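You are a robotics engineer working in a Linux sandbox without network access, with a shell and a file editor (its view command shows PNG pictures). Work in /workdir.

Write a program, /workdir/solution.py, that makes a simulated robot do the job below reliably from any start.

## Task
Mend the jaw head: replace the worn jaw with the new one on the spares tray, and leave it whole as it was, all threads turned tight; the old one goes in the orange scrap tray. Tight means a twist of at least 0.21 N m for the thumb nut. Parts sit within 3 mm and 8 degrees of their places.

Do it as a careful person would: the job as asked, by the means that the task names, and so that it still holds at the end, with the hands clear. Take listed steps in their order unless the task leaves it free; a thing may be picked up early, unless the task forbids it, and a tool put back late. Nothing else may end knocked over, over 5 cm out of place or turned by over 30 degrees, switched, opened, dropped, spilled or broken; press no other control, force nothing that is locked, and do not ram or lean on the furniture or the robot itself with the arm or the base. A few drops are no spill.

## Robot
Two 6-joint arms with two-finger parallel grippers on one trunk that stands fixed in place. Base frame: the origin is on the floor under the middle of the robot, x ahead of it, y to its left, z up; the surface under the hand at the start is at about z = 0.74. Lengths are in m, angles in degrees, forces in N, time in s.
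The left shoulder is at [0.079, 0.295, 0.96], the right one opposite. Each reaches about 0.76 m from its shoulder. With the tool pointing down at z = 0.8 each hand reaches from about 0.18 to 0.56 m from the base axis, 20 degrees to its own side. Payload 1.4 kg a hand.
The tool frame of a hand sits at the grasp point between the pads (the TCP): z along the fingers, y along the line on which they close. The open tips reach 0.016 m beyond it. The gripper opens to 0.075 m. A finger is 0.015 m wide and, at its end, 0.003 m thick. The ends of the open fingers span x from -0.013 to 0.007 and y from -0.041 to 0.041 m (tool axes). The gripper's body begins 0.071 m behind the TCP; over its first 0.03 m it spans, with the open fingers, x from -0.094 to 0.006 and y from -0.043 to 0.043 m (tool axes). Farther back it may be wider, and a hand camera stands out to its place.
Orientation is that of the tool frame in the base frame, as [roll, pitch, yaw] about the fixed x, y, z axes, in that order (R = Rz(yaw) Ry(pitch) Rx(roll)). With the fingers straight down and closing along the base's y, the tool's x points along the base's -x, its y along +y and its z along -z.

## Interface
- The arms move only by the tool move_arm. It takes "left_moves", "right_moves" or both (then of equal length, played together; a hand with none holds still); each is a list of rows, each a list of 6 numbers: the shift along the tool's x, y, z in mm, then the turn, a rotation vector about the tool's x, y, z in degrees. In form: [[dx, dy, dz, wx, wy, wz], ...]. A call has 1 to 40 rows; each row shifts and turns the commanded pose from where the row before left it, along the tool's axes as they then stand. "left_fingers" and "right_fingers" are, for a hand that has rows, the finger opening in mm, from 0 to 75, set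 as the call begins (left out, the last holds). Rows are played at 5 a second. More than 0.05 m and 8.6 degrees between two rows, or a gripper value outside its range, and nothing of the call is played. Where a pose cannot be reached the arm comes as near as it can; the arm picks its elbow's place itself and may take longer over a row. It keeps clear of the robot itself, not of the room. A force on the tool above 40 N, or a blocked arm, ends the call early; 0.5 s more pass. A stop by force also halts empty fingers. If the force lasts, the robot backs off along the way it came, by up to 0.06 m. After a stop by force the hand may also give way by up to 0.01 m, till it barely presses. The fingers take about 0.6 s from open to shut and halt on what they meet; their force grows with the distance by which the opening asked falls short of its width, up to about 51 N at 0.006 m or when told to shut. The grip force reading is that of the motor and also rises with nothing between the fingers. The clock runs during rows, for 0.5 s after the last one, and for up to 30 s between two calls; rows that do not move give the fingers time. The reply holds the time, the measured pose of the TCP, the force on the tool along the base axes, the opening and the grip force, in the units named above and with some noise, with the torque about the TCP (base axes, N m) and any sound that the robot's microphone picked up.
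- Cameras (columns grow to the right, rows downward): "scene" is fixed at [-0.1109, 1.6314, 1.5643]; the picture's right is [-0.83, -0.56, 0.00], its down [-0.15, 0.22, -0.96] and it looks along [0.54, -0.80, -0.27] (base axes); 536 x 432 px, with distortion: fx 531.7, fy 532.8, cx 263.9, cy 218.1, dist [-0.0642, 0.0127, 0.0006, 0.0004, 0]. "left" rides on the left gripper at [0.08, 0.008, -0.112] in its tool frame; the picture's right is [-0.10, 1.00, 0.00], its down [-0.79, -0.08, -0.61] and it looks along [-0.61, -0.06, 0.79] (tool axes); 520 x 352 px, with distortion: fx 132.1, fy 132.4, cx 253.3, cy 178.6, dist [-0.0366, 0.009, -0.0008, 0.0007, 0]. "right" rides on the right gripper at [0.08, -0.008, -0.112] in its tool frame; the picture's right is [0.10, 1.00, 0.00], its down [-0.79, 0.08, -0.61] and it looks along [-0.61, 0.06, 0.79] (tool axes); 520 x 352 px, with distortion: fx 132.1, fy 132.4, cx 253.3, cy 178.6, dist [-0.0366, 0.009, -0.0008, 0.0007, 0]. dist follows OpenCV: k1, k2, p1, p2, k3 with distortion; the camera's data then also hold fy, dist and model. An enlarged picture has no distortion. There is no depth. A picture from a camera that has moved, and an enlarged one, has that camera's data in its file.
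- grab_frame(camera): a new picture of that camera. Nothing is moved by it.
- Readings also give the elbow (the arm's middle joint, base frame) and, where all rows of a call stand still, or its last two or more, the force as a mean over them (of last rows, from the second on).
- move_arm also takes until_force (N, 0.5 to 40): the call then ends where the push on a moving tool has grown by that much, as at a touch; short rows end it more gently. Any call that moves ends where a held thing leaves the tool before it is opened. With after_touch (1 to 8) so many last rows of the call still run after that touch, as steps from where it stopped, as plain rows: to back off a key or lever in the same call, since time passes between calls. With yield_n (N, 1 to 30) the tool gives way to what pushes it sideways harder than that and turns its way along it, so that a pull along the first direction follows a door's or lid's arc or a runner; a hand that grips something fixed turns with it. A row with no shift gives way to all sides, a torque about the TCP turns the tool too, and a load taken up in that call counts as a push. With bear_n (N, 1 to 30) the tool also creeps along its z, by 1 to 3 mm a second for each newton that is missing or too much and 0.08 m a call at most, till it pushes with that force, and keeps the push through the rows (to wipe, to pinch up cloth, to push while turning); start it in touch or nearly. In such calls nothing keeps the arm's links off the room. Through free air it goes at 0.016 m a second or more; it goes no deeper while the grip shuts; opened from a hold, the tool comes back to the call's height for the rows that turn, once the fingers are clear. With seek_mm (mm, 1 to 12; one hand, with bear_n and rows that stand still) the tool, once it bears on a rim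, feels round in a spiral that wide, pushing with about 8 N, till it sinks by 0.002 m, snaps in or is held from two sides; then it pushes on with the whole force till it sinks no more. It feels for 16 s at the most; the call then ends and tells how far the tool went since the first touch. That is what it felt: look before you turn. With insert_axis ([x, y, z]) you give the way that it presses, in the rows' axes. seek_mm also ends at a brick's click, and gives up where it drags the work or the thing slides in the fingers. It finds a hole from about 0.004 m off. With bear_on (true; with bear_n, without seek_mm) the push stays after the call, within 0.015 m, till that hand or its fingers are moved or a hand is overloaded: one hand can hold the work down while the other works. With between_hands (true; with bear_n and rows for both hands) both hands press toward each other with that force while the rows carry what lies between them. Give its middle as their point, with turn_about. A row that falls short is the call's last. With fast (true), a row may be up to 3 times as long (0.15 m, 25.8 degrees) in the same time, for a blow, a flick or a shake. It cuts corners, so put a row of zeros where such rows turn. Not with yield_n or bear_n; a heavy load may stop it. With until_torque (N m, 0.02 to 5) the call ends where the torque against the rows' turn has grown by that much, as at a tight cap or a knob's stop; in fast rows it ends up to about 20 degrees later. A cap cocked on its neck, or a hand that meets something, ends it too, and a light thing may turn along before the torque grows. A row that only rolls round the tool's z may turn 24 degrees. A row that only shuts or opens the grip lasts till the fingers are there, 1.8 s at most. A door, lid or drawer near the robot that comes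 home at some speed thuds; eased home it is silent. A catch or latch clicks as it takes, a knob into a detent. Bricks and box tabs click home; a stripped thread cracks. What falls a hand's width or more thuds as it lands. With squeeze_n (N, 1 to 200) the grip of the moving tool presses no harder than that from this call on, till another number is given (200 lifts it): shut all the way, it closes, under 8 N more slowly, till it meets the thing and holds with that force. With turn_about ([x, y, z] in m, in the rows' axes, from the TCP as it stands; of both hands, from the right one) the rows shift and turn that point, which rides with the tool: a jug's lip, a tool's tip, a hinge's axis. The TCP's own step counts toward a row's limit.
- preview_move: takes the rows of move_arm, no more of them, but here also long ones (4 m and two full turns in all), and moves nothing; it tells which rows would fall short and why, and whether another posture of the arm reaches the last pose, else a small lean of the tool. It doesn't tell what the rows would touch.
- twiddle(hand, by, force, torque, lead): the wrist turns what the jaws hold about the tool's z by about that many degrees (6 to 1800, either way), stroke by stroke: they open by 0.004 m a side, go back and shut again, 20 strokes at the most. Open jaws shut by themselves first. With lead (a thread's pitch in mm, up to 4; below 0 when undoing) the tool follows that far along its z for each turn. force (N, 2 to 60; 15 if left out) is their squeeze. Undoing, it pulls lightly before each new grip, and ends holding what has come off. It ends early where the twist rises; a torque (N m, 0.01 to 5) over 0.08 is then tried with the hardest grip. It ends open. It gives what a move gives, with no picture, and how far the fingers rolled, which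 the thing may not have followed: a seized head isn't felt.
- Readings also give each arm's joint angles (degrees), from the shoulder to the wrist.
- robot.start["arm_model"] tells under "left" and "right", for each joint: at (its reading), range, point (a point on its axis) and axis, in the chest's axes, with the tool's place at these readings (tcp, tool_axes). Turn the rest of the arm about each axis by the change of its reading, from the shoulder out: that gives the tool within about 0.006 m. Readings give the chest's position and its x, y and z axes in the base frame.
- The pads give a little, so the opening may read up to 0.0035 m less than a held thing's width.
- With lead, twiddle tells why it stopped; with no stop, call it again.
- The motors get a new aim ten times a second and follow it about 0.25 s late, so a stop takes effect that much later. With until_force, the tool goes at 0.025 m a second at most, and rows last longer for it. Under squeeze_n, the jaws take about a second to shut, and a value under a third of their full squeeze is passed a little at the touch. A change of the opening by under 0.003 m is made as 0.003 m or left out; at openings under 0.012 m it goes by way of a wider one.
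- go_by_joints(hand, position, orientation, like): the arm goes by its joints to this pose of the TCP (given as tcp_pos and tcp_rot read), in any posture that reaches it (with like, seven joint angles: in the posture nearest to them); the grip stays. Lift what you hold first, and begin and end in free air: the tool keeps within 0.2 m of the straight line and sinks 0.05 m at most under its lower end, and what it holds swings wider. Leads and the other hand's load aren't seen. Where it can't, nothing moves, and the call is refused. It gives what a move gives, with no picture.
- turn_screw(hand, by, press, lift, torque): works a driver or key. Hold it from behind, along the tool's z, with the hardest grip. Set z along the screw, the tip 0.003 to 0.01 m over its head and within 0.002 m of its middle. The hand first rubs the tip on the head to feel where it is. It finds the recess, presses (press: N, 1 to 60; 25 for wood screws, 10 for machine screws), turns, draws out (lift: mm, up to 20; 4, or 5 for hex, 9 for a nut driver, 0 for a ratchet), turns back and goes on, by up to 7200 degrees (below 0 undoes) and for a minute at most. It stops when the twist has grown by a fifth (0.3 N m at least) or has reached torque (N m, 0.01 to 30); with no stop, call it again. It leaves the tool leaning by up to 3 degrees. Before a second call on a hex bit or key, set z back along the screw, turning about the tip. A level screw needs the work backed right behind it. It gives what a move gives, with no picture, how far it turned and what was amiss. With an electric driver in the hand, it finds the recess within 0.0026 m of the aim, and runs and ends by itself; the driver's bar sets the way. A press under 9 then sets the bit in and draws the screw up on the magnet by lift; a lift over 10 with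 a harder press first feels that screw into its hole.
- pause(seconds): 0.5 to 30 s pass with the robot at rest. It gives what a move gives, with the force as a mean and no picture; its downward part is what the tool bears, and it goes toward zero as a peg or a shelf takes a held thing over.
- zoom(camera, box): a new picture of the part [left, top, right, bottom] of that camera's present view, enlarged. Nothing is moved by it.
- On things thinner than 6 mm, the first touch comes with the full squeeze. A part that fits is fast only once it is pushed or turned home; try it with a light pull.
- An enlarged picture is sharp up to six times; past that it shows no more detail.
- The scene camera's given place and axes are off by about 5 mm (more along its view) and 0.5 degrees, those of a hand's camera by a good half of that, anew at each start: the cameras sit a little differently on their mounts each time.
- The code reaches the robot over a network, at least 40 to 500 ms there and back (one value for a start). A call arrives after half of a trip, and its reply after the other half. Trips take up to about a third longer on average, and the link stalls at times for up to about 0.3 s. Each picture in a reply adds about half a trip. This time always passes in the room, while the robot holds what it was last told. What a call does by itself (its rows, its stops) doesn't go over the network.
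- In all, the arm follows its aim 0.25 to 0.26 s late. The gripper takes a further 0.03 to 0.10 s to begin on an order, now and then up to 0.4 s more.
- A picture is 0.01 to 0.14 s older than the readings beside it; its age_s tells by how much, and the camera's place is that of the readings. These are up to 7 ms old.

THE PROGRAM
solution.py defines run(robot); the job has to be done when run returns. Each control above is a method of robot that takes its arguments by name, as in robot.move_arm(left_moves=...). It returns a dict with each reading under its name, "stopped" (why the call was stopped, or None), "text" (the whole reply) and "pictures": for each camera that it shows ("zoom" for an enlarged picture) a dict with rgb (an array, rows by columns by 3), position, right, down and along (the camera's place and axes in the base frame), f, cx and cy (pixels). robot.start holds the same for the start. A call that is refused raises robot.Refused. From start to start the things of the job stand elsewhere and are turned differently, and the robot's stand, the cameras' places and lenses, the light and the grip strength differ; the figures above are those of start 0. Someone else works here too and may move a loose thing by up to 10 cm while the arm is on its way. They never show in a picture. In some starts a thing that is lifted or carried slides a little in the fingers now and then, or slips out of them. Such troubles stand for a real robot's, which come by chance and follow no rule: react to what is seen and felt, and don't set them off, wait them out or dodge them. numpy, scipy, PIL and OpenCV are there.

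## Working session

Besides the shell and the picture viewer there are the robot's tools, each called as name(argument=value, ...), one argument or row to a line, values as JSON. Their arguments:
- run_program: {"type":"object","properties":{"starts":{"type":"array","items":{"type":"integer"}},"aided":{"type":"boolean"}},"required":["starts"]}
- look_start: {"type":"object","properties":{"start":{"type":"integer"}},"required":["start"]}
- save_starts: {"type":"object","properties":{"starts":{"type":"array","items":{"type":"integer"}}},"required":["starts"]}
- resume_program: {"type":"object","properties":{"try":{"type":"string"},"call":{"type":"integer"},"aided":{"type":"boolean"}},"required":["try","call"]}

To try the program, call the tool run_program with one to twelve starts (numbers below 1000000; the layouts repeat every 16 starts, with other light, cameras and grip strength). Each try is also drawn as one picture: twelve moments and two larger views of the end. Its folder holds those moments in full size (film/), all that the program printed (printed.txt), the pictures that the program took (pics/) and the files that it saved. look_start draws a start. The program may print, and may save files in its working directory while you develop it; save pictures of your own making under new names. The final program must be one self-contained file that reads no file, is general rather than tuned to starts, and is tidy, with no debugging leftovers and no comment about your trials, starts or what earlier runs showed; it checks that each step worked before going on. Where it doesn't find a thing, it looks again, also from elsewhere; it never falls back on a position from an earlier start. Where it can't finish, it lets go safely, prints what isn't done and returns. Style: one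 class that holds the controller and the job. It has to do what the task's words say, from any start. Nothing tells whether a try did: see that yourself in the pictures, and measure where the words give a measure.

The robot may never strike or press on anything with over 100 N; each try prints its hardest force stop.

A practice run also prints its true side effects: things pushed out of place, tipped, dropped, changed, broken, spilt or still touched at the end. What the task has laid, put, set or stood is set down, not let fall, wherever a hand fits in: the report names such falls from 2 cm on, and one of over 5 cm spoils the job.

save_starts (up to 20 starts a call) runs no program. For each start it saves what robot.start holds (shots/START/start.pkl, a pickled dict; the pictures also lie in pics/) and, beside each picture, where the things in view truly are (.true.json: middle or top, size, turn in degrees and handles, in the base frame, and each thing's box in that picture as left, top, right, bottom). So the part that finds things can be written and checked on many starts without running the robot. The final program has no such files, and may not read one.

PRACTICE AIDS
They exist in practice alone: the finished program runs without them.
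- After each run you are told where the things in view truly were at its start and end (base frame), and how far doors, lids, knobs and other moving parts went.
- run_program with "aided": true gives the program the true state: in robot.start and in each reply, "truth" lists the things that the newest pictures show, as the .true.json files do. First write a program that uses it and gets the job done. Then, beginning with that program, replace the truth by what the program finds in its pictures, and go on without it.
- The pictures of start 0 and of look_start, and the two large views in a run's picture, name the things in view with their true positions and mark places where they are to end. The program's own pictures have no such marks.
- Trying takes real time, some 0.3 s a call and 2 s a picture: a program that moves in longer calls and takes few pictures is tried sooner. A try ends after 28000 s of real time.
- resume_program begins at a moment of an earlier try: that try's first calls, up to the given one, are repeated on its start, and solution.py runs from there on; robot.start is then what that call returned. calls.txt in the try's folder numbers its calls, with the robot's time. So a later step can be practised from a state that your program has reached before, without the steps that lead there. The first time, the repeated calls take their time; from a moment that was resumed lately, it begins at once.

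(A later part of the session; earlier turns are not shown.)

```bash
                    self.travel(arm, self.in_base(arm, 380, y + 80, 990, 0, 22), fingers=75)
                    self.scan(arm)
        if self.spares.pose is None or self.scrap.pose is None:
            raise RuntimeError('the trays were not found')

    def stands_over(self, arm, middle):
        """Poses from which the camera has the table round this point in view."""
        span, out = self.span(arm, middle), self.azimuth(arm, middle)
        ahead, tilt = np.clip(span - 40, 260, 470) - span, np.interp(span, [220, 500], [0, 24])
        poses = [frame([*middle[:2], 0], out) @ pointing([ahead + x, y, z], yaw, tilt)
                 for x, y, z, yaw in ((0, 0, 165, 0), (0, -40, 165, 30), (0, 40, 165, -30), (-50, 0, 230, 0))]
        return [T for T in poses if self.solve(arm, T)[1] > 3]

    def find(self, part, radius=125):
        """Searches for a loose thing round its last known place, from several sides if need be."""
        middle = part.pose[:3, 3]
        arm = min(self.arms, key=lambda arm: self.span(arm, middle) - 100 * (arm is self.active))
        self.call_up(arm)
        others = [p.pose[:3, 3] for p in self.parts if p.kind == part.kind and p is not part and not p.lost]
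        yaws = heading(part.pose) + np.arange(0, part.period, 15 if part.kind == 'jaw' else 6)
        guesses = [frame([*(middle + d)[:2], 0], a) for d in lattice(radius, 50) for a in yaws]
        for stand in self.stands_over(arm, middle):
            self.travel(arm, stand, settle=True, fingers=75)
            view, blockers = inv(self.camera(arm)), self.blockers(arm, part)
            pic = self.snap(arm, np.vstack([apply(T, prism_corners(ngon(0, 0, 36, 4), 0, 40)) for T in guesses[::len(yaws)]]
                                           + [apply(part.pose, part.shape['edges'][:, :3]) * [1, 1, 0]]))
            rough = self.fits(pic, view, part.shape, guesses, blockers, 36, 3, keep=8, give=(8, 8, 5, 1, 1, 8))
            self.show('search ' + part.name, pic, view @ rough[0][0], part.shape, blockers)
            self.log('rough', [(round(f[1], 2), f[2], twist(f[0]).round()[[0, 1, 2, 5]]) for f in rough[:4]])
            for pose, _, _ in [f for f in rough if all(np.linalg.norm(f[0][:3, 3] - p) > 15 for p in others)][:2]:
                pic = self.close_up(arm, part, pose, 12)
                turned = [frame([*pose[:2, 3], z], heading(pose) + a + b) for z in (-5, 0, 5, 10)
                          for a in range(0, part.period, 180 if part.kind == 'jaw' else 360) for b in (-7, 0, 7)]
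                pose, share, count = self.fits(pic, view, part.shape, turned, blockers, 12, 2, keep=6, give=(8, 8, 5, 1, 1, 8))[0]
                self.log('found', part.name, share, count, twist(pose))
                self.show('found ' + part.name, pic, view @ pose, part.shape, blockers)
                if share > 0.7 and count > 30:
                    swing = heading(pose) - heading(part.pose)
                    part.pose, part.lost, part.seated = pose @ frame(yaw=wrap(swing, part.period) - swing), False, False
                    return
        raise RuntimeError(f'the {part.name} was not found')

    def tell_worn_jaw(self):
        """The worn jaw is the one whose faces are much darker than those of the others."""
        arm, darkness = self.worker, []
        self.call_up(arm)
        top = np.array([[x, y, 36.2] for x in (-11, -8, -5, -2, 10, 13) for y in (-6, -3, 0, 3, 6)], float)
        for yaw in (0, 40, -40):
            self.travel(arm, frame(yaw=self.azimuth(arm, np.zeros(3))) @ pointing([20, 0, 135], yaw, 20), settle=True, fingers=75)
            pic = self.look_at_head(arm)
            if pic is None:
                continue
            light = []
            for jaw in self.jaws:
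                P = apply(inv(self.camera(arm)) @ jaw.seat, top)
                P = P[~hidden(P, np.zeros(3), self.blockers(arm, jaw))]
                light.append(np.median(sample(tones(pic), pixels(pic, P)[None])[0, :, 0]) if len(P) > 8 else np.nan)
            darkness.append(np.nanmedian(light) - np.array(light))
            mean = np.nan_to_num(np.nanmean(darkness, axis=0))
            self.log('darkness', darkness[-1])
            if len(darkness) > 1 and np.diff(np.sort(mean))[-1] > 0.12:
                self.worn = self.jaws[int(mean.argmax())]
                self.worn.name, self.new.seat = 'worn jaw', self.worn.seat
                return
        raise RuntimeError('the worn jaw could not be told from the others')

    # ------------------------------------------------------------ planning

    def boxes(self, without):
        return [(np.eye(4), HEAD_BOX)] + [(p.pose, p.box) for p in self.parts if p is not without and p.pose is not None and not p.seated]

    def room(self, arm, T, part):
        """Degrees left to the joints' limits at and above a tool pose; far below 0 where the camera would touch something."""
        eye = (T @ inv(arm.mount))[:3, 3]
        roll = wrap(bearing(T) - self.azimuth(arm, T[:3, 3]))
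        clearance = min(eye[2], *[box_distance(eye, *box) for box in self.boxes(part)])
        if clearance < 28 or apply(self.head, eye)[0] < 170 or self.span(arm, T[:3, 3]) > 680 or abs(roll) > 125:
            return -90.0
        return min(self.solve(arm, raised(T, h))[1] for h in (-5, max(40, TRAVEL_HEIGHT - T[2, 3])))

    def ways(self, part, arms):
        """The ways (arm, the tool's pose in the part's frame) of holding the part, the handiest first."""
        return [(arm, pointing(part.pad, yaw, tilt)) for tilt in TILTS for yaw in part.yaws for arm in arms]

    def free_spots(self, part, cost, yaws):
        """Poses on the bare table, clear of everything else, in the order of the cost of their places."""
        ticks = np.arange(-MAP_HALF, MAP_HALF + 1, MAP_CELL)
        grid = np.stack(np.broadcast_arrays(ticks[:, None], ticks[None, :], 1.0), -1)
        space = cv2.distanceTransform(np.pad(self.bare, 1).astype(np.uint8), cv2.DIST_L2, 5)[1:-1, 1:-1] * MAP_CELL + 12
        space = np.min([space, *[box_distance(grid, *box) for box in self.boxes(part)]], axis=0)
        for p in sorted(grid[::3, ::3][space[::3, ::3] > 35] * [1, 1, 0], key=cost):
            for yaw in yaws:
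                cells = np.rint((apply(frame(p, yaw), part.shape['edges'][::3, :3])[:, :2] + MAP_HALF) / MAP_CELL).astype(int)
                if space[tuple(np.clip(cells, 0, len(ticks) - 1).T)].min() > 28:
                    yield frame(p, yaw)

    def plan(self, part, goals, ways):
        """The next carry that brings the part nearer to one of the goals: arm, grasp, pose, and whether that is a goal."""
        for least in (12, 8, 4):
            ends = [(arm, grasp, next((g for g in goals if self.room(arm, g @ grasp, part) > least), None)) for arm, grasp in ways]
            ends = [end for end in ends if end[2] is not None]
            for arm, grasp, goal in ends:
                if self.room(arm, part.pose @ grasp, part) > least:
                    return arm, grasp, goal, True
            starts = [(arm, grasp) for arm, grasp in self.ways(part, self.arms) if self.room(arm, part.pose @ grasp, part) > least]
            if not starts or not ends:
                continue
            pair = starts[0][0], ends[0][0]
            spots = self.free_spots(part, lambda p: max(abs(self.span(arm, p) - 340) for arm in pair), range(0, 360, 15))
            for spot in islice(spots, 1500):
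                first = next((way for way in starts[:3] if self.room(way[0], spot @ way[1], part) > least), None)
                if first and any(self.room(arm, spot @ grasp, part) > least for arm, grasp, _ in ends[:3]):
                    return *first, spot, False
        raise RuntimeError(f'there is no way to carry the {part.name}')

    def spot_aside(self, arm, part):
        """A free place for the held part, near the head and out of the other arm's way."""
        other = next(a for a in self.arms if a is not arm)
        yaws = heading(self.place_of(part)) + np.array([0, 30, -30, 60, -60, 90, -90])
        spots = self.free_spots(part, lambda p: np.linalg.norm(p) + max(0, 600 - self.span(other, p)), yaws)
        for spot in spots:
            if self.room(arm, spot @ inv(arm.grip), part) > 13:
                return spot
        raise RuntimeError(f'there is no room to lay the {part.name} down')

    # ------------------------------------------------------------ handling parts

    def close_on(self, arm, part, squeeze=200):
        """Shuts the fingers; tells whether they hold the part as they should."""
        self.set_fingers(arm, 0, 6, squeeze_n=squeeze)
        if abs(self.gap(arm) - part.width + 0.4) > 2.0:
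            self.state(arm, 'BAD GRIP')
            self.set_fingers(arm, part.width + 14)
            return False
        if part.kind == 'nut':
            part.pose = frame(part.pose[:3, 3], bearing(self.tool(arm)))
        arm.held, arm.grip = part, inv(self.tool(arm)) @ part.pose
        return True

    def let_go(self, arm):
        part, part.pose = arm.held, self.place_of(arm.held)
        arm.held, arm.load = None, 0.0
        return part

    def sight(self, arm, part):
        return self.look_at_head(arm) is not None if part.seated else self.measure(arm, part)

    def take(self, arm, part, grasp):
        """Picks the part up; grasp is the tool's pose in the part's frame."""
        self.call_up(arm)
        goal = part.pose @ grasp
        self.travel(arm, raised(goal, max(30, 72 - goal[2, 3])), settle=True, fingers=part.width + 18)
        for attempt in range(5):
            if not self.sight(arm, part):
                part.lost = not part.seated
                raise RuntimeError(f'the {part.name} is not where it was')
            off = difference(self.tool(arm), part.pose @ grasp)
            if np.linalg.norm(off[:3]) < 1.0 + 0.5 * attempt and np.linalg.norm(off[3:]) < 2.0:
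                break
            self.move(arm, part.pose @ grasp, settle=True, speed=12)
        self.state(arm, 'round')
        if not self.close_on(arm, part):
            raise RuntimeError(f'the fingers did not get hold of the {part.name}')
        start, rise = self.tool(arm), part.entry + 10 if part.seated else 15
        arm.load, part.seated = part.weight, False
        self.move(arm, start, raised(start, rise), speed=3)
        self.state(arm, 'lifted')

    def set_down(self, arm, pose):
        """Sets the held part down on whatever lies at the pose's height, and lifts the hand clear."""
        part = arm.held
        self.travel(arm, raised(pose, 20) @ inv(arm.grip), settle=True)
        self.measure(arm, part)
        goal = pose @ inv(arm.grip)
        self.move(arm, raised(goal, 8), raised(goal, -4), speed=4)
        arm.load = 0.0
        for depth in (8, 14, 20, 26):
            self.move(arm, raised(goal, -depth), speed=4)
            self.state(arm, 'down')
            if self.lag(arm)[2] > 5:
                break
        self.release(arm)
        part.pose = frame(part.pose[:3, 3], heading(part.pose))
        if not self.measure(arm, part):
            part.lost = True
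            raise RuntimeError(f'the {part.name} does not stand where it was set down')

    def release(self, arm):
        self.move(arm, raised(self.tool(arm), -1))
        part = self.let_go(arm)
        self.set_fingers(arm, part.width + 16)
        self.move(arm, raised(self.aim(arm), 32), speed=8, settle=True)

    def fetch(self, part, goals, ways):
        """Takes the part so that it can be carried to one of the goals, changing hands or grip on the table if need be."""
        for _ in range(4):
            if part.lost:
                self.find(part)
            if part.kind == 'nut':
                part.pose = frame(part.pose[:3, 3], self.azimuth(self.worker, part.pose[:3, 3]))
            arm, grasp, pose, last = self.plan(part, goals, ways)
            self.log('plan', part.name, arm.side, bearing(grasp), lean(grasp @ turn([180, 0, 0])), twist(pose), last)
            self.take(arm, part, grasp)
            if last:
                return arm, pose
            self.set_down(arm, pose)
        raise RuntimeError(f'the {part.name} could not be brought within reach')

    def line_up(self, arm, pose):
        """Holds the part at the pose, by looking at it and at the head in turn."""
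        part = arm.held
        for attempt in range(5):
            self.move(arm, pose @ inv(arm.grip), settle=True, speed=8)
            fix = arm.fix
            if self.look_at_head(arm) is None or not self.measure(arm, part):
                continue
            if attempt:
                arm.sag = arm.sag - 0.5 * (arm.fix - fix)
            off = difference(part.pose, pose)
            self.log('line up', off)
            if np.linalg.norm(off[:2]) < 0.5 + 0.2 * attempt and abs(off[2]) < 2 and np.abs(off[3:]).max() < 0.6 + 0.2 * attempt:
                return

    def press_home(self, arm, pose, depth):
        """Lowers the held part toward the pose and on beyond it, shaking it a little."""
        goal = pose @ inv(arm.grip)
        path = self.line(arm, [raised(goal, -depth)], speed=1.0)
        self.play(arm, [q + WIGGLE * 0.6 * (-1) ** k for k, q in enumerate(path + [path[-1]] * 4)] + [path[-1]] * 2)

    def hover(self, arm, pose):
        self.travel(arm, pose @ inv(arm.grip), settle=True)
        self.look_at_head(arm)
        self.measure(arm, arm.held)

    def sits(self, arm, part, give=None):
        """Whether a look shows the part in its seat."""
        if self.look_at_head(arm) is None or not self.measure(arm, part, give):
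            return False
        off = difference(part.pose, part.seat)
        self.log('sits', off)
        return np.linalg.norm(off[:2]) < 2.2 and off[2] < 2.4 and np.linalg.norm(off[3:]) < 3.5

    def put_in(self, part):
        """Puts a loose part into its seat on the head."""
        arm, _ = self.fetch(part, [part.seat], self.ways(part, [self.worker]))
        self.hover(arm, raised(part.seat, part.entry + 16))
        for _ in range(6):
            self.line_up(arm, raised(part.seat, part.entry + 4))
            self.press_home(arm, part.seat, 10)
            self.state(arm, 'pressed')
            if self.sits(arm, part):
                break
        else:
            raise RuntimeError(f'the {part.name} does not go into its seat')
        arm.load = 0.0
        self.release(arm)
        if not self.sits(arm, part, (3, 3, 3, 3, 3, 3)):
            raise RuntimeError(f'the {part.name} does not stay in its seat')
        part.seated, part.pose = True, part.seat

    def take_off(self, part):
        """Lifts a part off the head and lays it on the table."""
        if part.lost:
            self.find(part)
        if box_distance(part.pose[:3, 3], np.eye(4), HEAD_BOX) > 0:
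            return
        if part.kind == 'nut' and part.seated:
            arm = self.unscrew(part)
        else:
            arm, _ = self.fetch(part, [part.pose], self.ways(part, [self.worker]))
        self.set_down(arm, self.spot_aside(arm, part))

    # ------------------------------------------------------------ the thumb nuts

    def stroke_plan(self, nut):
        """The middle yaw, the tilt and half the swing of the widest strokes that the arm has room for."""
        arm = self.worker
        out = self.azimuth(arm, nut.seat[:3, 3])

        def room(tilt, half):
            return min(self.solve(arm, nut.seat @ pointing([0, 0, z], out + a, tilt))[1] for a in (-half, 0, half) for z in (5, 55))

        return out, *next((s for s in STROKES if room(*s) > 13), max(STROKES, key=lambda s: room(*s)))

    def arc(self, nut, start, end, rise=0.0):
        """Tool poses round the nut on its stud; a full stroke goes between -1 and 1, anticlockwise upward."""
        out, tilt, half = nut.strokes
        point = [*nut.seat[:2, 3], nut.pose[2, 3] + 11.5 + rise]
        return [pointing(point, out + half * s, tilt) for s in np.linspace(start, end, int(abs(end - start) * half / 7) + 1)]

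    def reach_for(self, nut, at):
        arm = self.worker
        self.call_up(arm)
        nut.strokes = self.stroke_plan(nut)
        self.log('strokes', nut.strokes)
        self.travel(arm, *self.arc(nut, at, at, 28), settle=True, fingers=NUT_OPENING)
        self.look_at_head(arm)

    def grip_nut(self, nut, start, end, look, squeeze):
        """Swings the open fingers round the nut and shuts them on it; a look measures how high it stands."""
        arm = self.worker
        self.move(arm, *self.arc(nut, start, end), settle=look)
        for _ in range(4):
            lag = self.lag(arm)
            if not look and (abs(lag[2]) > 2.5 or np.linalg.norm(lag[:2]) > 3):
                self.state(arm, 'LAG')
                self.move(arm, *self.arc(nut, end, end), settle=True)
                look = True
            if look:
                nut.pose = frame([*nut.seat[:2, 3], nut.pose[2, 3]])
                self.look_at_head(arm)
                self.measure(arm, nut, (.3, .3, 4, .01, .01, .01))
                self.move(arm, *self.arc(nut, end, end))
            if abs(self.lag(arm)[2]) < 3.5 and self.close_on(arm, nut, squeeze):
                return
            self.move(arm, *self.arc(nut, end, end), settle=True)
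            look = True
        raise RuntimeError(f'the fingers do not get hold of the {nut.name}')

    def free_nut(self, nut, height):
        """Opens the fingers and leaves the nut on its thread at this height."""
        self.let_go(self.worker)
        nut.pose = frame([*nut.seat[:2, 3], max(height, nut.seat[2, 3])])
        self.set_fingers(self.worker, NUT_OPENING, 2)

    def comes_away(self, nut, at):
        """Pulls at the held nut; if the thread holds it, the pull is eased again."""
        arm = self.worker
        self.move(arm, *self.arc(nut, at, at, 32), speed=8)
        self.state(arm, 'pulled')
        if self.place_of(nut)[2, 3] > nut.pose[2, 3] + 13:
            return True
        self.move(arm, *self.arc(nut, at, at), speed=8)
        return False

    def unscrew(self, nut):
        """Turns the nut off its stud under a light pull, and ends holding it."""
        arm = self.worker
        self.reach_for(nut, -1)
        for stroke in range(60):
            self.grip_nut(nut, 1 if stroke else -1, -1, stroke % 4 == 0, 200 if stroke < 2 else 40)
            height = nut.pose[2, 3]
            self.move(arm, *self.arc(nut, -1, 1, 15), speed=8)
            self.state(arm, 'turned')
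            if self.place_of(nut)[2, 3] > height + 4 or height > nut.seat[2, 3] + 6:
                if self.comes_away(nut, 1):
                    arm.load, nut.seated = nut.weight, False
                    return arm
            else:
                self.move(arm, *self.arc(nut, 1, 1))
            self.free_nut(nut, height + PITCH * nut.strokes[2] / 180)
        raise RuntimeError(f'the {nut.name} does not come off')

    def start_thread(self, nut):
        """Sets the nut on its stud and turns it under a light push until the thread holds it."""
        out, tilt, half = nut.strokes = self.stroke_plan(nut)
        rest = frame([*nut.seat[:2, 3], nut.seat[2, 3] + 7.5], out + half)
        arm, _ = self.fetch(nut, [rest], [(self.worker, pointing(nut.pad, 0, tilt))])
        self.hover(arm, raised(rest, 20))
        for _ in range(6):
            self.line_up(arm, raised(rest, 8.5))
            self.press_home(arm, rest, 10)
            self.state(arm, 'pressed')
            if self.look_at_head(arm) is None or not self.measure(arm, nut) or nut.pose[2, 3] > rest[2, 3] + 2.5:
                continue
            self.move(arm, *[raised(rest @ frame(yaw=-a), -8) @ inv(arm.grip) for a in np.linspace(0, 2 * half, int(half / 3.5) + 1)])
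            self.state(arm, 'first turn')
            nut.pose = rest
            if not self.comes_away(nut, -1):
                nut.seated = True
                self.free_nut(nut, rest[2, 3])
                return
        raise RuntimeError(f'the {nut.name} does not catch the thread')

    def run_down(self, nut):
        """Turns the nut down its thread until it resists; gives the torque that is read while it runs free."""
        arm, free = self.worker, []
        for stroke in range(60):
            self.grip_nut(nut, -1, 1, stroke % 4 == 0, 30)
            height = nut.pose[2, 3]
            self.move(arm, *self.arc(nut, 1, -1), *self.arc(nut, -1, -1) * 2)
            self.state(arm, 'turned')
            torque = self.torque(arm)
            self.free_nut(nut, height - PITCH * nut.strokes[2] / 180)
            if len(free) > 2 and torque > np.median(free) + 0.12:
                return
            free.append(torque)
        raise RuntimeError(f'the {nut.name} does not run down')

    def tighten(self, nut):
        """Turns the nut on in small steps with the hardest grip; gives the greatest twist beyond the wrist's own friction."""
        arm, half = self.worker, nut.strokes[2]
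        steps = np.arange(0.6, -1, -3 / half)[:16]
        self.move(arm, *self.arc(nut, -1, 1))
        idle = []
        for s in steps[:5]:
            self.move(arm, *self.arc(nut, s, s) * 3)
            idle.append(self.torque(arm))
        self.grip_nut(nut, steps[4], steps[0], True, 200)
        height, twists = nut.pose[2, 3], []
        for s in steps[1:]:
            self.move(arm, *self.arc(nut, s, s) * 3)
            twists.append(self.torque(arm) - np.mean(idle))
            if len(twists) > 1 and np.mean(twists[-2:]) > TWIST_AIMED:
                break
        self.log('tighten', nut.name, 'height', height, 'idle', np.array(idle), 'twists', np.array(twists))
        self.free_nut(nut, height)
        self.move(arm, *self.arc(nut, s, s, 28), speed=8)
        return np.convolve(twists, [0.5, 0.5], 'valid').max()

    def screw_on(self, nut):
        if nut.seated:
            self.reach_for(nut, -1)
        else:
            self.start_thread(nut)
        self.run_down(nut)
        self.make_tight(nut)

    def make_tight(self, nut):
        for _ in range(4):
            reached = self.tighten(nut)
            if reached > TIGHT + 0.06 and nut.pose[2, 3] < nut.seat[2, 3] + 2:
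                return
        raise RuntimeError(f'the {nut.name} does not come tight')

    def check_tight(self, nut):
        self.reach_for(nut, -1)
        self.make_tight(nut)

    # ------------------------------------------------------------ the job

    def scrap_places(self):
        """Poses for a jaw on the scrap tray's floor, the middle first."""
        shifts = sorted(lattice(30, 15) * [1.3, 1, 0], key=np.linalg.norm)
        return [frame(apply(self.scrap.pose, d + [0, 0, TRAY_FLOOR]), yaw) for d in shifts[:13] for yaw in range(0, 360, 15)]

    def lift_out_worn(self):
        worn = self.worn
        if worn.lost:
            self.find(worn)
        if box_distance(worn.pose[:3, 3], np.eye(4), HEAD_BOX) > 0:
            return
        arm, pose = self.fetch(worn, [worn.pose], self.ways(worn, [self.worker]))
        other = min(self.arms, key=lambda a: self.span(a, self.scrap.pose[:3, 3]))
        spots = self.free_spots(worn, lambda p: max(abs(self.span(a, p) - 340) for a in (arm, other)), range(0, 360, 15))
        ends = [way for way in self.ways(worn, [other]) if any(self.room(other, g @ way[1], worn) > 8 for g in self.scrap_places()[:24])]
        for spot in islice(spots, 1500):
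            if self.room(arm, spot @ inv(arm.grip), worn) > 12 and any(self.room(other, spot @ grasp, worn) > 12 for _, grasp in ends[:2]):
                return self.set_down(arm, spot)
        self.set_down(arm, self.spot_aside(arm, worn))

    def put_in_new(self):
        if self.new.pose is None:
            self.find(self.spares, 50)
            self.new.pose = raised(self.spares.pose, TRAY_FLOOR)
            self.find(self.new, 50)
        self.put_in(self.new)

    def scrap_worn(self):
        if self.scrap.lost:
            self.find(self.scrap, 50)
        arm, pose = self.fetch(self.worn, self.scrap_places(), self.ways(self.worn, self.arms))
        self.set_down(arm, pose)

    def regroup(self):
        """Brings the working hand into the clear, empty."""
        arm = self.active
        if arm is None:
            return
        if arm.held is not None and arm.held.seated:
            self.free_nut(arm.held, arm.held.pose[2, 3])
        start = self.tool(arm)
        self.move(arm, raised(start, max(0, TRAVEL_HEIGHT - start[2, 3])), speed=8, settle=True)
        if arm.held is not None:
            self.set_down(arm, self.spot_aside(arm, arm.held))

    def steps(self):
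        return [('find the head and the trays', self.survey),
                *[(f'take {nut.name} off', partial(self.take_off, nut)) for nut in self.nuts],
                ('take the funnel bridge off', partial(self.take_off, self.bridge)),
                ('take the cam ring off', partial(self.take_off, self.ring)),
                ('tell which jaw is worn', self.tell_worn_jaw),
                ('take the worn jaw out', self.lift_out_worn),
                ('put the new jaw in', self.put_in_new),
                ('put the cam ring back', partial(self.put_in, self.ring)),
                ('put the funnel bridge back', partial(self.put_in, self.bridge)),
                *[(f'screw {nut.name} on', partial(self.screw_on, nut)) for nut in self.nuts],
                (f'check that {self.nuts[0].name} is still tight', partial(self.check_tight, self.nuts[0])),
                ('put the worn jaw in the scrap tray', self.scrap_worn),
                ('draw the hands clear', lambda: self.park(self.active))]

    def carry_out(self, step):
        """Tries a step several times, each time from a clear hand; gives the last trouble if it never worked."""
        trouble = None
        for _ in range(5):
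            try:
                if trouble:
                    self.regroup()
                step()
                return None
            except (RuntimeError, self.robot.Refused) as error:
                trouble = str(error)
                self.log('TROUBLE', trouble)
        return trouble

    def run(self, first=0):
        steps = self.steps()
        for k, (name, step) in list(enumerate(steps))[first:]:
            self.log('STEP', k, name)
            trouble = self.carry_out(step)
            if trouble:
                self.carry_out(self.regroup)
                print(f'Stopped: {trouble}. Not done: ' + '; '.join(name for name, _ in steps[k:]) + '.')
                return
            self.checkpoint(str(k + 1))
        print('The jaw head is mended.')

    def log(self, *a):
        pass

    def show(self, *a):
        pass

    def state(self, *a):
        pass

    def checkpoint(self, *a):
        pass
E
sed -i 's/^from types import SimpleNamespace/from functools import partial\nfrom itertools import islice\nfrom types import SimpleNamespace/' dev/vis.py
python3 - <<'E'
d=open('/workdir/dev/dbg.py').read()
d=d.replace("""            for p in self.parts.values(): p.__dict__.update(KINDS[p.kind])
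            for a in self.arms: a.__dict__.setdefault('load', 0.0)
            self.__dict__.setdefault('active', self.worker); self.__dict__.setdefault('trays', {})
""","""            for p in self.parts: p.__dict__.update(KINDS[p.kind]); p.box = box_of(p.shape)
""")
d=d.replace("""        d = {k: v for k, v in self.__dict__.items() if k != 'robot'}
""","""        d = {k: v for k, v in self.__dict__.items() if k != 'robot'}
        for p in self.parts: p.shape = None
""").replace("""        for a, s in zip(self.arms, saved): a.lens, a.finger_shots = s
""","""        for a, s in zip(self.arms, saved): a.lens, a.finger_shots = s
        for p in self.parts: p.shape = KINDS[p.kind]['shape']
""")
open('/workdir/dev/dbg.py','w').write(d)
E
cat > dev/x5.py <<'E'
@guarded
def run(robot):
    j = Dbg(robot, BLOB); j.survey(); j.checkpoint('1')
    Image.fromarray((j.bare[::-1, ::-1] * 255).astype(np.uint8)).save('bare.png')
    for tray in (j.spares, j.scrap):
        try: j.find(tray, 50)
        except RuntimeError as e: j.log(e)
        if tray is j.spares:
            j.new.pose = raised(j.spares.pose, TRAY_FLOOR); j.find(j.new, 50)
    j.checkpoint('trays')
    Image.fromarray((j.bare[::-1, ::-1] * 255).astype(np.uint8)).save('bare2.png')
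    j.new.seat = j.jaws[2].seat
    arm, grasp, pose, last = j.plan(j.new, [j.new.seat], j.ways(j.new, [j.worker]))
    j.log('plan', arm.side, bearing(grasp), lean(grasp @ turn([180, 0, 0])), twist(pose), last)
    j.take(arm, j.new, grasp); j.set_down(arm, pose); j.checkpoint('relay')
    arm, pose = j.fetch(j.new, j.scrap_places(), j.ways(j.new, j.arms))
    j.set_down(arm, pose); j.park(arm)
E
python3 dev/build.py dev/x5.py; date
```

```text
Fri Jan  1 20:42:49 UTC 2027
```

run_program(
  starts=[1,3,4,14],
)

```text
start 1: the program ran to its end; ended at 166 s after 68 calls; force stops 0; side effects: none; picture: runs/012_start1/film.png
truly, at the start (base frame, m): jaw middle [0.504, 0.151, 0.781], turned 135.0 degrees; jaw middle [0.41, -0.182, 0.765], turned 36.0 degrees; cam ring middle [0.508, 0.13, 0.812], turned -90.0 degrees; funnel bridge middle [0.525, 0.13, 0.82], turned -90.0 degrees; thumb nut middle [0.525, 0.2, 0.82], turned -90.0 degrees; thumb nut middle [0.525, 0.06, 0.82], turned -90.0 degrees; worn jaw middle [0.504, 0.109, 0.781], turned -135.0 degrees; orange scrap tray top [0.64, -0.17, 0.744], turned -90.0 degrees; spares tray middle [0.413, -0.18, 0.748], turned -54.0 degrees
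truly, at the end (base frame, m): jaw middle [0.546, 0.109, 0.781], turned -45.0 degrees; jaw middle [0.504, 0.151, 0.781], turned 135.0 degrees; jaw middle [0.213, -0.005, 0.761], turned 61.0 degrees; cam ring middle [0.508, 0.13, 0.812], turned -90.0 degrees; funnel bridge middle [0.525, 0.13, 0.82], turned -90.0 degrees; thumb nut middle [0.525, 0.2, 0.82], turned -90.0 degrees; thumb nut middle [0.525, 0.06, 0.82], turned -90.0 degrees; worn jaw middle [0.504, 0.109, 0.781], turned -135.0 degrees; orange scrap tray top [0.64, -0.17, 0.744], turned -90.0 degrees; spares tray middle [0.413, -0.18, 0.748], turned -54.0 degrees
Traceback (most recent call last):
  File "solution.py", line 1426, in run
    try: f(robot)
         ~^^^^^^^
  File "solution.py", line 1446, in run
    arm, pose = j.fetch(j.new, j.scrap_places(), j.ways(j.new, j.arms))
                ~~~~~~~^^^^^^^^^^^^^^^^^^^^^^^^^^^^^^^^^^^^^^^^^^^^^^^^
  File "solution.py", line 1039, in fetch
    self.take(arm, part, grasp)
    ~~~~~~~~~^^^^^^^^^^^^^^^^^^
  File "solution.py", line 988, in take
    self.travel(arm, raised(goal, max(30, 72 - goal[2, 3])), settle=True, fingers=part.width + 18)
    ~~~~~~~~~~~^^^^^^^^^^^^^^^^^^^^^^^^^^^^^^^^^^^^^^^^^^^^^^^^^^^^^^^^^^^^^^^^^^^^^^^^^^^^^^^^^^^
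  File "solution.py", line 645, in travel
    raise RuntimeError(f'the {arm.side} arm was stopped on its way')
RuntimeError: the left arm was stopped on its way

start 3: the program ran to its end; ended at 152 s after 63 calls; force stops 0; side effects: none; picture: runs/012_start3/film.png
truly, at the start (base frame, m): jaw middle [0.285, -0.349, 0.765], turned -10.0 degrees; cam ring middle [0.522, -0.196, 0.812], turned -135.0 degrees; funnel bridge middle [0.534, -0.209, 0.82], turned -135.0 degrees; thumb nut middle [0.583, -0.159, 0.82], turned -135.0 degrees; thumb nut middle [0.484, -0.258, 0.82], turned -135.0 degrees; worn jaw middle [0.504, -0.209, 0.781], turned 180.0 degrees; orange scrap tray top [0.403, -0.502, 0.744], turned -135.0 degrees; spares tray middle [0.289, -0.35, 0.748], turned -100.0 degrees; scrap tray middle [0.403, -0.502, 0.755], turned -135.0 degrees
truly, at the end (base frame, m): jaw middle [0.534, -0.179, 0.781], turned 90.0 degrees; jaw middle [0.401, -0.492, 0.765], turned 61.0 degrees; cam ring middle [0.522, -0.196, 0.812], turned -135.0 degrees; funnel bridge middle [0.534, -0.209, 0.82], turned -135.0 degrees; thumb nut middle [0.583, -0.159, 0.82], turned -135.0 degrees; thumb nut middle [0.484, -0.258, 0.82], turned -135.0 degrees; worn jaw middle [0.504, -0.209, 0.781], turned 180.0 degrees; orange scrap tray top [0.403, -0.502, 0.744], turned -135.0 degrees; spares tray middle [0.289, -0.35, 0.748], turned -100.0 degrees; scrap tray middle [0.403, -0.502, 0.755], turned -135.0 degrees; leaflet middle [0.711, -0.357, 0.873], turned -127.0 degrees

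start 4: the program ran to its end; ended at 144 s after 69 calls; force stops 0; side effects: none; picture: runs/012_start4/film.png
truly, at the start (base frame, m): jaw middle [0.504, 0.251, 0.781], turned 135.0 degrees; jaw middle [0.477, -0.076, 0.765], turned -21.0 degrees; cam ring middle [0.508, 0.23, 0.812], turned -90.0 degrees; funnel bridge middle [0.525, 0.23, 0.82], turned -90.0 degrees; thumb nut middle [0.525, 0.3, 0.82], turned -90.0 degrees; thumb nut middle [0.525, 0.16, 0.82], turned -90.0 degrees; worn jaw middle [0.504, 0.209, 0.781], turned -135.0 degrees; orange scrap tray top [0.64, -0.07, 0.744], turned -90.0 degrees; spares tray middle [0.481, -0.077, 0.748], turned -111.0 degrees; scrap tray middle [0.64, -0.07, 0.755], turned -90.0 degrees
truly, at the end (base frame, m): jaw middle [0.504, 0.251, 0.781], turned 135.0 degrees; jaw middle [0.224, -0.014, 0.761], turned 70.0 degrees; cam ring middle [0.508, 0.23, 0.812], turned -90.0 degrees; funnel bridge middle [0.525, 0.23, 0.82], turned -90.0 degrees; thumb nut middle [0.525, 0.3, 0.82], turned -90.0 degrees; thumb nut middle [0.525, 0.16, 0.82], turned -90.0 degrees; worn jaw middle [0.504, 0.209, 0.781], turned -135.0 degrees; orange scrap tray top [0.64, -0.07, 0.744], turned -90.0 degrees; spares tray middle [0.481, -0.077, 0.748], turned -111.0 degrees; scrap tray middle [0.64, -0.07, 0.755], turned -90.0 degrees
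Traceback (most recent call last):
  File "solution.py", line 1426, in run
    try: f(robot)
         ~^^^^^^^
  File "solution.py", line 1445, in run
    j.take(arm, j.new, grasp); j.set_down(arm, pose); j.checkpoint('relay')
                               ~~~~~~~~~~^^^^^^^^^^^
  File "solution.py", line 1022, in set_down
    raise RuntimeError(f'the {part.name} does not stand where it was set down')
RuntimeError: the new jaw does not stand where it was set down

start 14: the program ran to its end; ended at 205 s after 86 calls; force stops 0; side effects: none; picture: runs/012_start14/film.png
truly, at the start (base frame, m): jaw middle [0.504, 0.151, 0.781], turned 135.0 degrees; jaw middle [0.463, -0.069, 0.765], turned -5.0 degrees; cam ring middle [0.508, 0.13, 0.812], turned -90.0 degrees; funnel bridge middle [0.525, 0.13, 0.82], turned -90.0 degrees; thumb nut middle [0.525, 0.2, 0.82], turned -90.0 degrees; thumb nut middle [0.525, 0.06, 0.82], turned -90.0 degrees; worn jaw middle [0.504, 0.109, 0.781], turned -135.0 degrees; orange scrap tray top [0.64, -0.17, 0.744], turned -90.0 degrees; spares tray middle [0.466, -0.069, 0.748], turned -95.0 degrees; leaflet middle [0.749, 0.199, 0.873], turned -85.0 degrees
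truly, at the end (base frame, m): jaw middle [0.546, 0.109, 0.781], turned -45.0 degrees; jaw middle [0.504, 0.151, 0.781], turned 135.0 degrees; jaw middle [0.212, 0.011, 0.761], turned 76.0 degrees; cam ring middle [0.508, 0.13, 0.812], turned -90.0 degrees; funnel bridge middle [0.525, 0.13, 0.82], turned -90.0 degrees; thumb nut middle [0.525, 0.2, 0.82], turned -90.0 degrees; thumb nut middle [0.525, 0.06, 0.82], turned -90.0 degrees; worn jaw middle [0.504, 0.109, 0.781], turned -135.0 degrees; orange scrap tray top [0.64, -0.17, 0.744], turned -90.0 degrees; spares tray middle [0.466, -0.069, 0.748], turned -95.0 degrees
Traceback (most recent call last):
  File "solution.py", line 1426, in run
    try: f(robot)
         ~^^^^^^^
  File "solution.py", line 1446, in run
    arm, pose = j.fetch(j.new, j.scrap_places(), j.ways(j.new, j.arms))
                ~~~~~~~^^^^^^^^^^^^^^^^^^^^^^^^^^^^^^^^^^^^^^^^^^^^^^^^
  File "solution.py", line 1039, in fetch
    self.take(arm, part, grasp)
    ~~~~~~~~~^^^^^^^^^^^^^^^^^^
  File "solution.py", line 999, in take
    raise RuntimeError(f'the fingers did not get hold of the {part.name}')
RuntimeError: the fingers did not get hold of the new jaw
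```

```bash
cd /workdir; for s in 1 4 14; do echo == $s; grep -v "pic d" runs/012_start$s/log.txt | cut -c1-230 | grep -v -E "calib|fingers (l|r)" | tail -32; done
```

```text
== 1
  14.5 patch scrap tray [ 124.2 -315.7   10. ] 22300
  22.4 head left 0.96 678 [-0.69 -0.18  0.33 -0.04  0.21 -0.12]
  31.4 head left 0.96 678 [ 1.35 -0.98  0.4  -0.14 -0.13 -0.14]
  39.0 head left 0.97 629 [-1.02  1.36 -0.03  0.15  0.02  0.2 ]
  39.0 CHECKPOINT 1 call 22 real 25
  51.5 head right 0.94 722 [ -1.39  -5.83 -11.39  -1.87   2.15   2.37]
  58.8 head right 0.95 664 [-0.08  0.46 -0.68  0.04 -0.    0.04]
  66.4 head right 0.92 496 [ 0.09  0.04  1.6  -0.19 -0.13 -0.06]
  74.5 rough [(0.69, 176, array([-121., -314.,    3.,  126.])), (0.64, 176, array([-117., -314.,    4.,  126.])), (0.57, 173, array([-129., -316.,    5.,   36.])), (0.57, 176, array([-125., -315.,   -0.,  120.]))]
  74.5 found spares tray 0.72 176 [-122.9  -315.57    9.9    -0.18   -1.11  125.98]
  80.5 rough [(0.94, 127, array([-116., -313.,    2.,   36.])), (0.94, 127, array([-116., -313.,    1.,   36.])), (0.88, 106, array([-110., -308.,    1., -144.])), (0.61, 127, array([-156., -262.,   -1.,   38.]))]
  80.5 found new jaw 0.92 127 [-115.34 -312.19    0.53    0.08   -0.6    36.08]
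  87.4 rough [(0.6, 186, array([  87., -302.,   -3.,   90.])), (0.55, 197, array([ 101., -304.,    7.,   90.])), (0.55, 194, array([ 107., -298.,    3.,   90.])), (0.54, 199, array([ 115., -298.,   -3.,   90.]))]
  87.4 found scrap tray 0.65 200 [  93.57 -301.61   -8.73    1.51    1.     90.57]
  87.4 found scrap tray 0.56 200 [ 101.07 -304.27    7.     -0.86   -0.22   89.9 ]
  95.0 rough [(0.6, 198, array([ 114., -297.,   -2.,   90.])), (0.6, 198, array([ 108., -311.,    3.,   90.])), (0.56, 196, array([ 105., -306.,    5.,   90.])), (0.55, 198, array([ 103., -311.,    6.,   90.]))]
  95.0 found scrap tray 0.64 197 [ 107.64 -305.98    5.37    0.3     0.12   90.29]
  95.0 found scrap tray 0.59 197 [ 107.48 -306.02    5.34    0.37    0.21   90.28]
 103.4 rough [(0.69, 200, array([  91., -304.,   -6.,   90.])), (0.59, 199, array([ 113., -304.,   -1.,   90.])), (0.58, 200, array([ 109., -304.,   -0.,   91.])), (0.57, 200, array([ 107., -295.,    4.,   90.]))]
 103.4 found scrap tray 0.7 200 [  91.16 -303.59   -6.42    1.17    1.75   90.04]
 103.4 CHECKPOINT trays call 52 real 65
 103.4 plan right -0.0 12.0 [-315. -135.    0.    0.    0.   60.] False
 112.2 measure new jaw 0.94 129 [ 0.07  0.21  1.66 -0.07 -0.39 -0.57] at [-115.42 -311.98    2.2     0.13   -1.     35.5 ]
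 117.7 measure new jaw 0.89 115 [ 0.29  0.42 -0.09  0.15 -0.06  0.37] at [-115.43 -311.47    2.11    0.3    -1.01   35.88]
 117.7 round tool [-116.28 -312.46   34.41] lag [-0.16 -0.11 -0.46  0.03 -0.02 -0.12] F [0.2, -0.8, 0.0] T [-0.02, 0.02, 0.0] gap 38.0 0.1
 122.3 lifted tool [-118.1  -313.79   46.41] lag [-2.19 -1.56 -3.12 -0.11  0.55 -0.07] F [0.6, 0.4, -3.0] T [0.0, 0.02, 0.02] gap 19.6 50.9
 129.8 measure new jaw 0.84 97 [-0.28 -0.35 -5.14 -0.32 -0.3  -0.61] at [-314.06 -135.87   15.9    -0.2    -0.42   59.48]
 133.7 down tool [-313.31 -134.61   37.88] lag [ 1.78  0.62  8.43  0.16 -0.43 -0.  ] F [0.2, -0.4, 6.2] T [-0.09, 0.07, 0.01] gap 19.6 50.8
 141.7 measure new jaw 0.88 115 [ 1.69  1.15 -1.37  0.18 -0.36  1.03] at [-312.68 -132.66   -0.44    0.35   -0.24   60.93]
 141.7 CHECKPOINT relay call 66 real 90
 141.7 plan new jaw left 180.0 20.0 [-315. -135.    0.    0.    0.   75.] False
 166.0 NOTE tool [-306.1  -130.81  100.72] lag [ 0.26 -0.57  1.03  0.02 -0.08  0.03] F [0.1, 1.7, -0.2] T [0.03, 0.04, 0.01] gap 38.0 0.0 left hand out of reach, approached as far as the arm can: row 21 (row 21: the arm would meet
== 4
  38.9 CHECKPOINT 1 call 22 real 26
  46.8 rough [(0.67, 176, array([ -51., -309.,   -0.,   72.])), (0.65, 176, array([ -50., -304.,    2.,   69.])), (0.65, 176, array([ -44., -311.,    0.,   72.])), (0.65, 176, array([ -49., -311.,    0.,   75.]))]
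  46.8 found spares tray 0.76 176 [ -47.26 -310.64   -4.52    0.41    0.78   69.9 ]
  52.7 rough [(0.98, 127, array([ -46., -311.,    5.,  -20.])), (0.98, 127, array([ -46., -311.,    5.,  -20.])), (0.98, 127, array([ -46., -311.,    5.,  -20.])), (0.84, 106, array([ -37., -316.,    2.,  160.]))]
  52.7 found new jaw 0.96 127 [ -46.86 -310.01    6.41   -1.1    -0.48  -20.43]
  59.1 rough [(0.6, 198, array([  94., -305.,   -3.,   90.])), (0.59, 177, array([ 117., -298.,    3.,   91.])), (0.56, 180, array([ 116., -300.,    4.,   90.])), (0.54, 180, array([ 116., -300.,    5.,   91.]))]
  59.1 found scrap tray 0.68 185 [  96.98 -293.82   -6.14    0.08    0.29   90.63]
  59.1 found scrap tray 0.54 177 [ 112.1  -296.24    7.63   -0.87    0.18   90.42]
  66.7 rough [(0.63, 177, array([  87., -303.,   -2.,   90.])), (0.59, 169, array([ 117., -302.,    2.,   90.])), (0.58, 169, array([ 118., -305.,    1.,   91.])), (0.53, 181, array([ 105., -288.,    1.,   -0.]))]
  66.7 found scrap tray 0.74 171 [  97.62 -298.54   13.09   -0.92   -0.43   90.37]
  66.7 CHECKPOINT trays call 35 real 44
  66.7 plan right -0.0 20.0 [-300. -225.    0.    0.    0.   60.] False
  80.3 head right 0.97 705 [ 5.97 10.09 12.46  1.23 -1.09  0.05]
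  87.3 head right 0.96 580 [-1.66  1.56  0.14  0.14 -0.1   0.28]
  94.8 head right 0.97 438 [-1.56  0.78  2.18  0.13  0.02 -0.06]
 102.8 measure new jaw 0.96 129 [-2.52  1.82 -4.49  0.45 -0.29 -0.29] at [ -48.56 -307.52    1.86   -0.71   -0.85  -20.71]
 108.4 measure new jaw 0.84 115 [-0.34  0.02 -0.17  0.02  0.81  0.22] at [ -48.86 -307.38    1.68   -0.54   -0.06  -20.49]
 113.3 measure new jaw 0.86 128 [-0.69  0.32  0.21 -0.33  0.3  -0.56] at [ -49.4  -306.84    1.89   -0.81    0.3   -21.05]
 118.2 measure new jaw 0.9 115 [0.07 0.07 0.12 0.3  0.1  0.54] at [ -49.31 -306.79    2.01   -0.5     0.35  -20.52]
 118.2 round tool [ -50.44 -305.85   33.62] lag [ 0.05  0.02 -0.6   0.08 -0.01 -0.06] F [0.3, -0.1, -0.2] T [-0.02, 0.01, -0.04] gap 38.1 0.0
 123.0 lifted tool [ -51.46 -306.11   44.71] lag [ 0.1   0.18 -3.51  0.05 -0.04  0.04] F [0.6, 0.2, -2.0] T [0.03, 0.0, 0.03] gap 19.6 51.4
 130.8 measure new jaw 0.9 94 [-0.48  0.03  1.06  0.13 -2.48 -0.  ] at [-301.12 -225.87   21.11    1.43   -2.22   59.88]
 132.3 NOTE tool [-301.77 -227.44   48.31] lag [ 3.34  4.23  3.72  1.17 -0.65 -0.07] F [-0.4, 0.2, -2.2] T [-0.02, 0.01, 0.01] gap 19.6 51.5 right hand out of reach, approached as far as the arm can: row 3 (row 3: the arm would me
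 133.2 NOTE tool [-301.57 -227.54   48.4 ] lag [ 0.64 -0.84 -0.26  0.06 -0.05 -0.07] F [-1.2, -1.2, -1.8] T [0.01, -0.02, 0.02] gap 19.6 50.7 right hand out of reach, approached as far as the arm can: row 1 (row 1: the arm would m
 133.2 down tool [-301.57 -227.54   48.4 ] lag [ 0.64 -0.84 -0.26  0.06 -0.05 -0.07] F [-1.2, -1.2, -1.8] T [0.01, -0.02, 0.02] gap 19.6 50.7 right hand out of reach, approached as far as the arm can: row 1 (row 1: the arm would m
 134.1 NOTE tool [-301.57 -227.44   48.4 ] lag [ 0.64 -0.84 -0.26  0.06 -0.05 -0.07] F [0.5, -1.4, -2.1] T [-0.02, -0.04, -0.02] gap 19.6 51.4 right hand out of reach, approached as far as the arm can: row 1 (row 1: the arm would 
 134.1 down tool [-301.57 -227.44   48.4 ] lag [ 0.64 -0.84 -0.26  0.06 -0.05 -0.07] F [0.5, -1.4, -2.1] T [-0.02, -0.04, -0.02] gap 19.6 51.4 right hand out of reach, approached as far as the arm can: row 1 (row 1: the arm would 
 134.9 NOTE tool [-301.57 -227.44   48.4 ] lag [ 0.64 -0.84 -0.26  0.06 -0.05 -0.07] F [-0.6, -0.5, -1.5] T [0.01, -0.01, 0.01] gap 19.6 50.5 right hand out of reach, approached as far as the arm can: row 1 (row 1: the arm would m
 134.9 down tool [-301.57 -227.44   48.4 ] lag [ 0.64 -0.84 -0.26  0.06 -0.05 -0.07] F [-0.6, -0.5, -1.5] T [0.01, -0.01, 0.01] gap 19.6 50.5 right hand out of reach, approached as far as the arm can: row 1 (row 1: the arm would m
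 135.8 NOTE tool [-301.57 -227.44   48.4 ] lag [ 0.64 -0.84 -0.26  0.06 -0.05 -0.07] F [-0.1, -0.9, -1.7] T [-0.01, -0.01, -0.01] gap 19.6 50.7 right hand out of reach, approached as far as the arm can: row 1 (row 1: the arm would
 135.8 down tool [-301.57 -227.44   48.4 ] lag [ 0.64 -0.84 -0.26  0.06 -0.05 -0.07] F [-0.1, -0.9, -1.7] T [-0.01, -0.01, -0.01] gap 19.6 50.7 right hand out of reach, approached as far as the arm can: row 1 (row 1: the arm would
 144.0 measure new jaw 0.44 108 [-15.53  -6.26  -7.25  -0.28   0.07  10.66] at [-303.34 -243.09   10.67   -0.3    -0.08   70.58]
== 14
 125.7 rough [(0.7, 200, array([  96., -302.,   -9.,   90.])), (0.59, 200, array([  92., -301.,   -5.,   90.])), (0.48, 200, array([ 112., -303.,   -0.,   90.])), (0.44, 200, array([ 112., -301.,    1.,   89.]))]
 125.7 found scrap tray 0.56 200 [  97.82 -309.48   11.34    0.09   -0.11   90.1 ]
 125.7 found scrap tray 0.7 200 [  96.42 -302.31   -9.28    0.65    0.75   90.29]
 125.7 the scrap tray was not found
 125.7 CHECKPOINT trays call 57 real 79
 125.7 plan right -0.0 20.0 [-315. -120.    0.    0.    0.   75.] False
 135.7 measure new jaw 0.95 129 [-1.9   3.33 -2.52  0.72 -0.34 -0.15] at [ -62.24 -199.05    2.92   -0.48   -1.05   -5.27]
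 141.7 measure new jaw 0.83 119 [ 0.29 -0.78 -0.06 -0.02  0.8  -0.3 ] at [ -62.02 -199.86    2.87   -0.46   -0.25   -5.57]
 147.1 measure new jaw 0.86 118 [-0.61  0.67 -0.02  0.06  0.35  0.33] at [ -62.57 -199.14    2.84   -0.38    0.09   -5.24]
 147.1 round tool [ -64.6  -198.81   36.42] lag [-0.58  0.38  0.49 -0.03  0.06  0.03] F [-0.2, -0.6, 0.0] T [-0.02, 0.01, 0.0] gap 38.2 0.0
 152.8 lifted tool [ -65.56 -199.9    47.21] lag [-0.77 -0.26 -4.07 -0.12  0.14  0.  ] F [-0.7, 0.1, -2.2] T [0.04, 0.01, -0.01] gap 19.4 56.3
 160.9 measure new jaw 0.8 95 [-2.07 -0.47  0.95 -0.09  1.18 -0.14] at [-316.09 -122.55   20.93   -0.8     1.23   75.  ]
 165.7 down tool [-315.16 -119.72   33.7 ] lag [ 0.02  0.75  8.97  0.21 -0.2  -0.11] F [-0.7, -2.1, 8.4] T [-0.24, 0.11, 0.03] gap 19.4 55.5
 169.8 NOTE tool [-315.45 -119.41   34.3 ] lag [ 1.5  -0.05 -0.31 -0.11 -0.17 -0.08] F [0.5, 0.0, -1.0] T [-0.01, 0.01, 0.0] gap 35.6 0.1 stops so far: 1 stopped in row 1 (right hand): the arm was blocked (arm near the robot's bod
 169.8 measure new jaw 0.85 113 [ 0.95  0.75 -0.75  0.29  0.78  0.66] at [-315.34 -117.93    0.73   -0.27    0.85   75.54]
 169.8 CHECKPOINT relay call 73 real 106
 169.8 plan new jaw right -0.0 20.0 [  78.83 -320.25    4.      0.      0.      0.  ] True
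 191.9 NOTE tool [-313.32 -119.48   71.12] lag [ 2.12 -0.51 -0.88 -0.15 -0.17 -0.08] F [0.4, 0.2, -0.2] T [-0.01, 0.02, -0.02] gap 38.5 0.0 stops so far: 1
 191.9 measure new jaw 0.88 129 [ 1.17 -0.99 -1.41 -0.34  0.11 -0.24] at [-314.1  -117.06   -0.7    -0.63    0.73   75.3 ]
 193.5 NOTE tool [-313.32 -119.48   71.12] lag [-0.62  0.45  0.58  0.04 -0.    0.  ] F [-0.4, -0.3, -0.4] T [-0.01, 0.01, 0.01] gap 38.5 0.1 right hand out of reach, approached as far as the arm can: row 1 (row 1: the arm would me
 193.5 measure new jaw 0.88 129 [-0.   -0.01 -0.05 -0.06  0.03  0.01] at [-314.1  -117.06   -0.74   -0.71    0.71   75.31]
 195.3 NOTE tool [-313.32 -119.38   71.12] lag [-0.62  0.45  0.58  0.04 -0.    0.  ] F [0.1, -0.4, -0.5] T [0.0, 0.02, 0.03] gap 38.5 0.1 right hand out of reach, approached as far as the arm can: row 1 (row 1: the arm would meet 
 195.3 measure new jaw 0.87 129 [ 0.08  0.04 -0.02 -0.05  0.01 -0.05] at [-314.11 -116.98   -0.77   -0.76    0.69   75.27]
 196.9 NOTE tool [-313.22 -119.38   71.12] lag [-0.62  0.45  0.58  0.04 -0.    0.  ] F [-0.5, 0.0, -0.5] T [-0.01, -0.01, -0.02] gap 38.5 0.0 right hand out of reach, approached as far as the arm can: row 1 (row 1: the arm would m
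 196.9 measure new jaw 0.84 129 [ 0.03 -0.08 -0.05 -0.01 -0.    0.02] at [-314.03 -116.97   -0.82   -0.76    0.69   75.29]
 198.6 NOTE tool [-313.22 -119.38   71.12] lag [-0.62  0.45  0.58  0.04 -0.    0.  ] F [-0.3, -1.0, 0.2] T [-0.01, 0.0, 0.01] gap 38.5 0.0 right hand out of reach, approached as far as the arm can: row 1 (row 1: the arm would meet
 198.6 measure new jaw 0.85 129 [ 0.02  0.02 -0.04 -0.01 -0.01 -0.02] at [-314.05 -116.95   -0.85   -0.76    0.67   75.27]
 200.2 NOTE tool [-313.22 -119.38   71.12] lag [-0.62  0.45  0.58  0.04 -0.    0.  ] F [-0.4, 0.0, -0.5] T [-0.01, 0.01, 0.04] gap 38.5 0.1 right hand out of reach, approached as far as the arm can: row 1 (row 1: the arm would mee
 200.2 round tool [-313.22 -119.38   71.12] lag [-0.62  0.45  0.58  0.04 -0.    0.  ] F [-0.4, 0.0, -0.5] T [-0.01, 0.01, 0.04] gap 38.5 0.1 right hand out of reach, approached as far as the arm can: row 1 (row 1: the arm would me
 202.6 NOTE tool [-313.42 -119.28   71.12] lag [-0.82  0.55  0.58  0.05 -0.    0.  ] F [-0.2, 0.1, -1.1] T [0.0, 0.02, 0.01] gap 0.0 42.6 stops so far: 1
 202.6 BAD GRIP tool [-313.42 -119.28   71.12] lag [-0.82  0.55  0.58  0.05 -0.    0.  ] F [-0.2, 0.1, -1.1] T [0.0, 0.02, 0.01] gap 0.0 42.6 stops so far: 1
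 204.5 NOTE tool [-313.52 -119.18   71.12] lag [-0.92  0.66  0.58  0.05 -0.    0.  ] F [-0.3, -0.6, -0.1] T [0.03, 0.01, 0.0] gap 33.8 0.1 stops so far: 1
```

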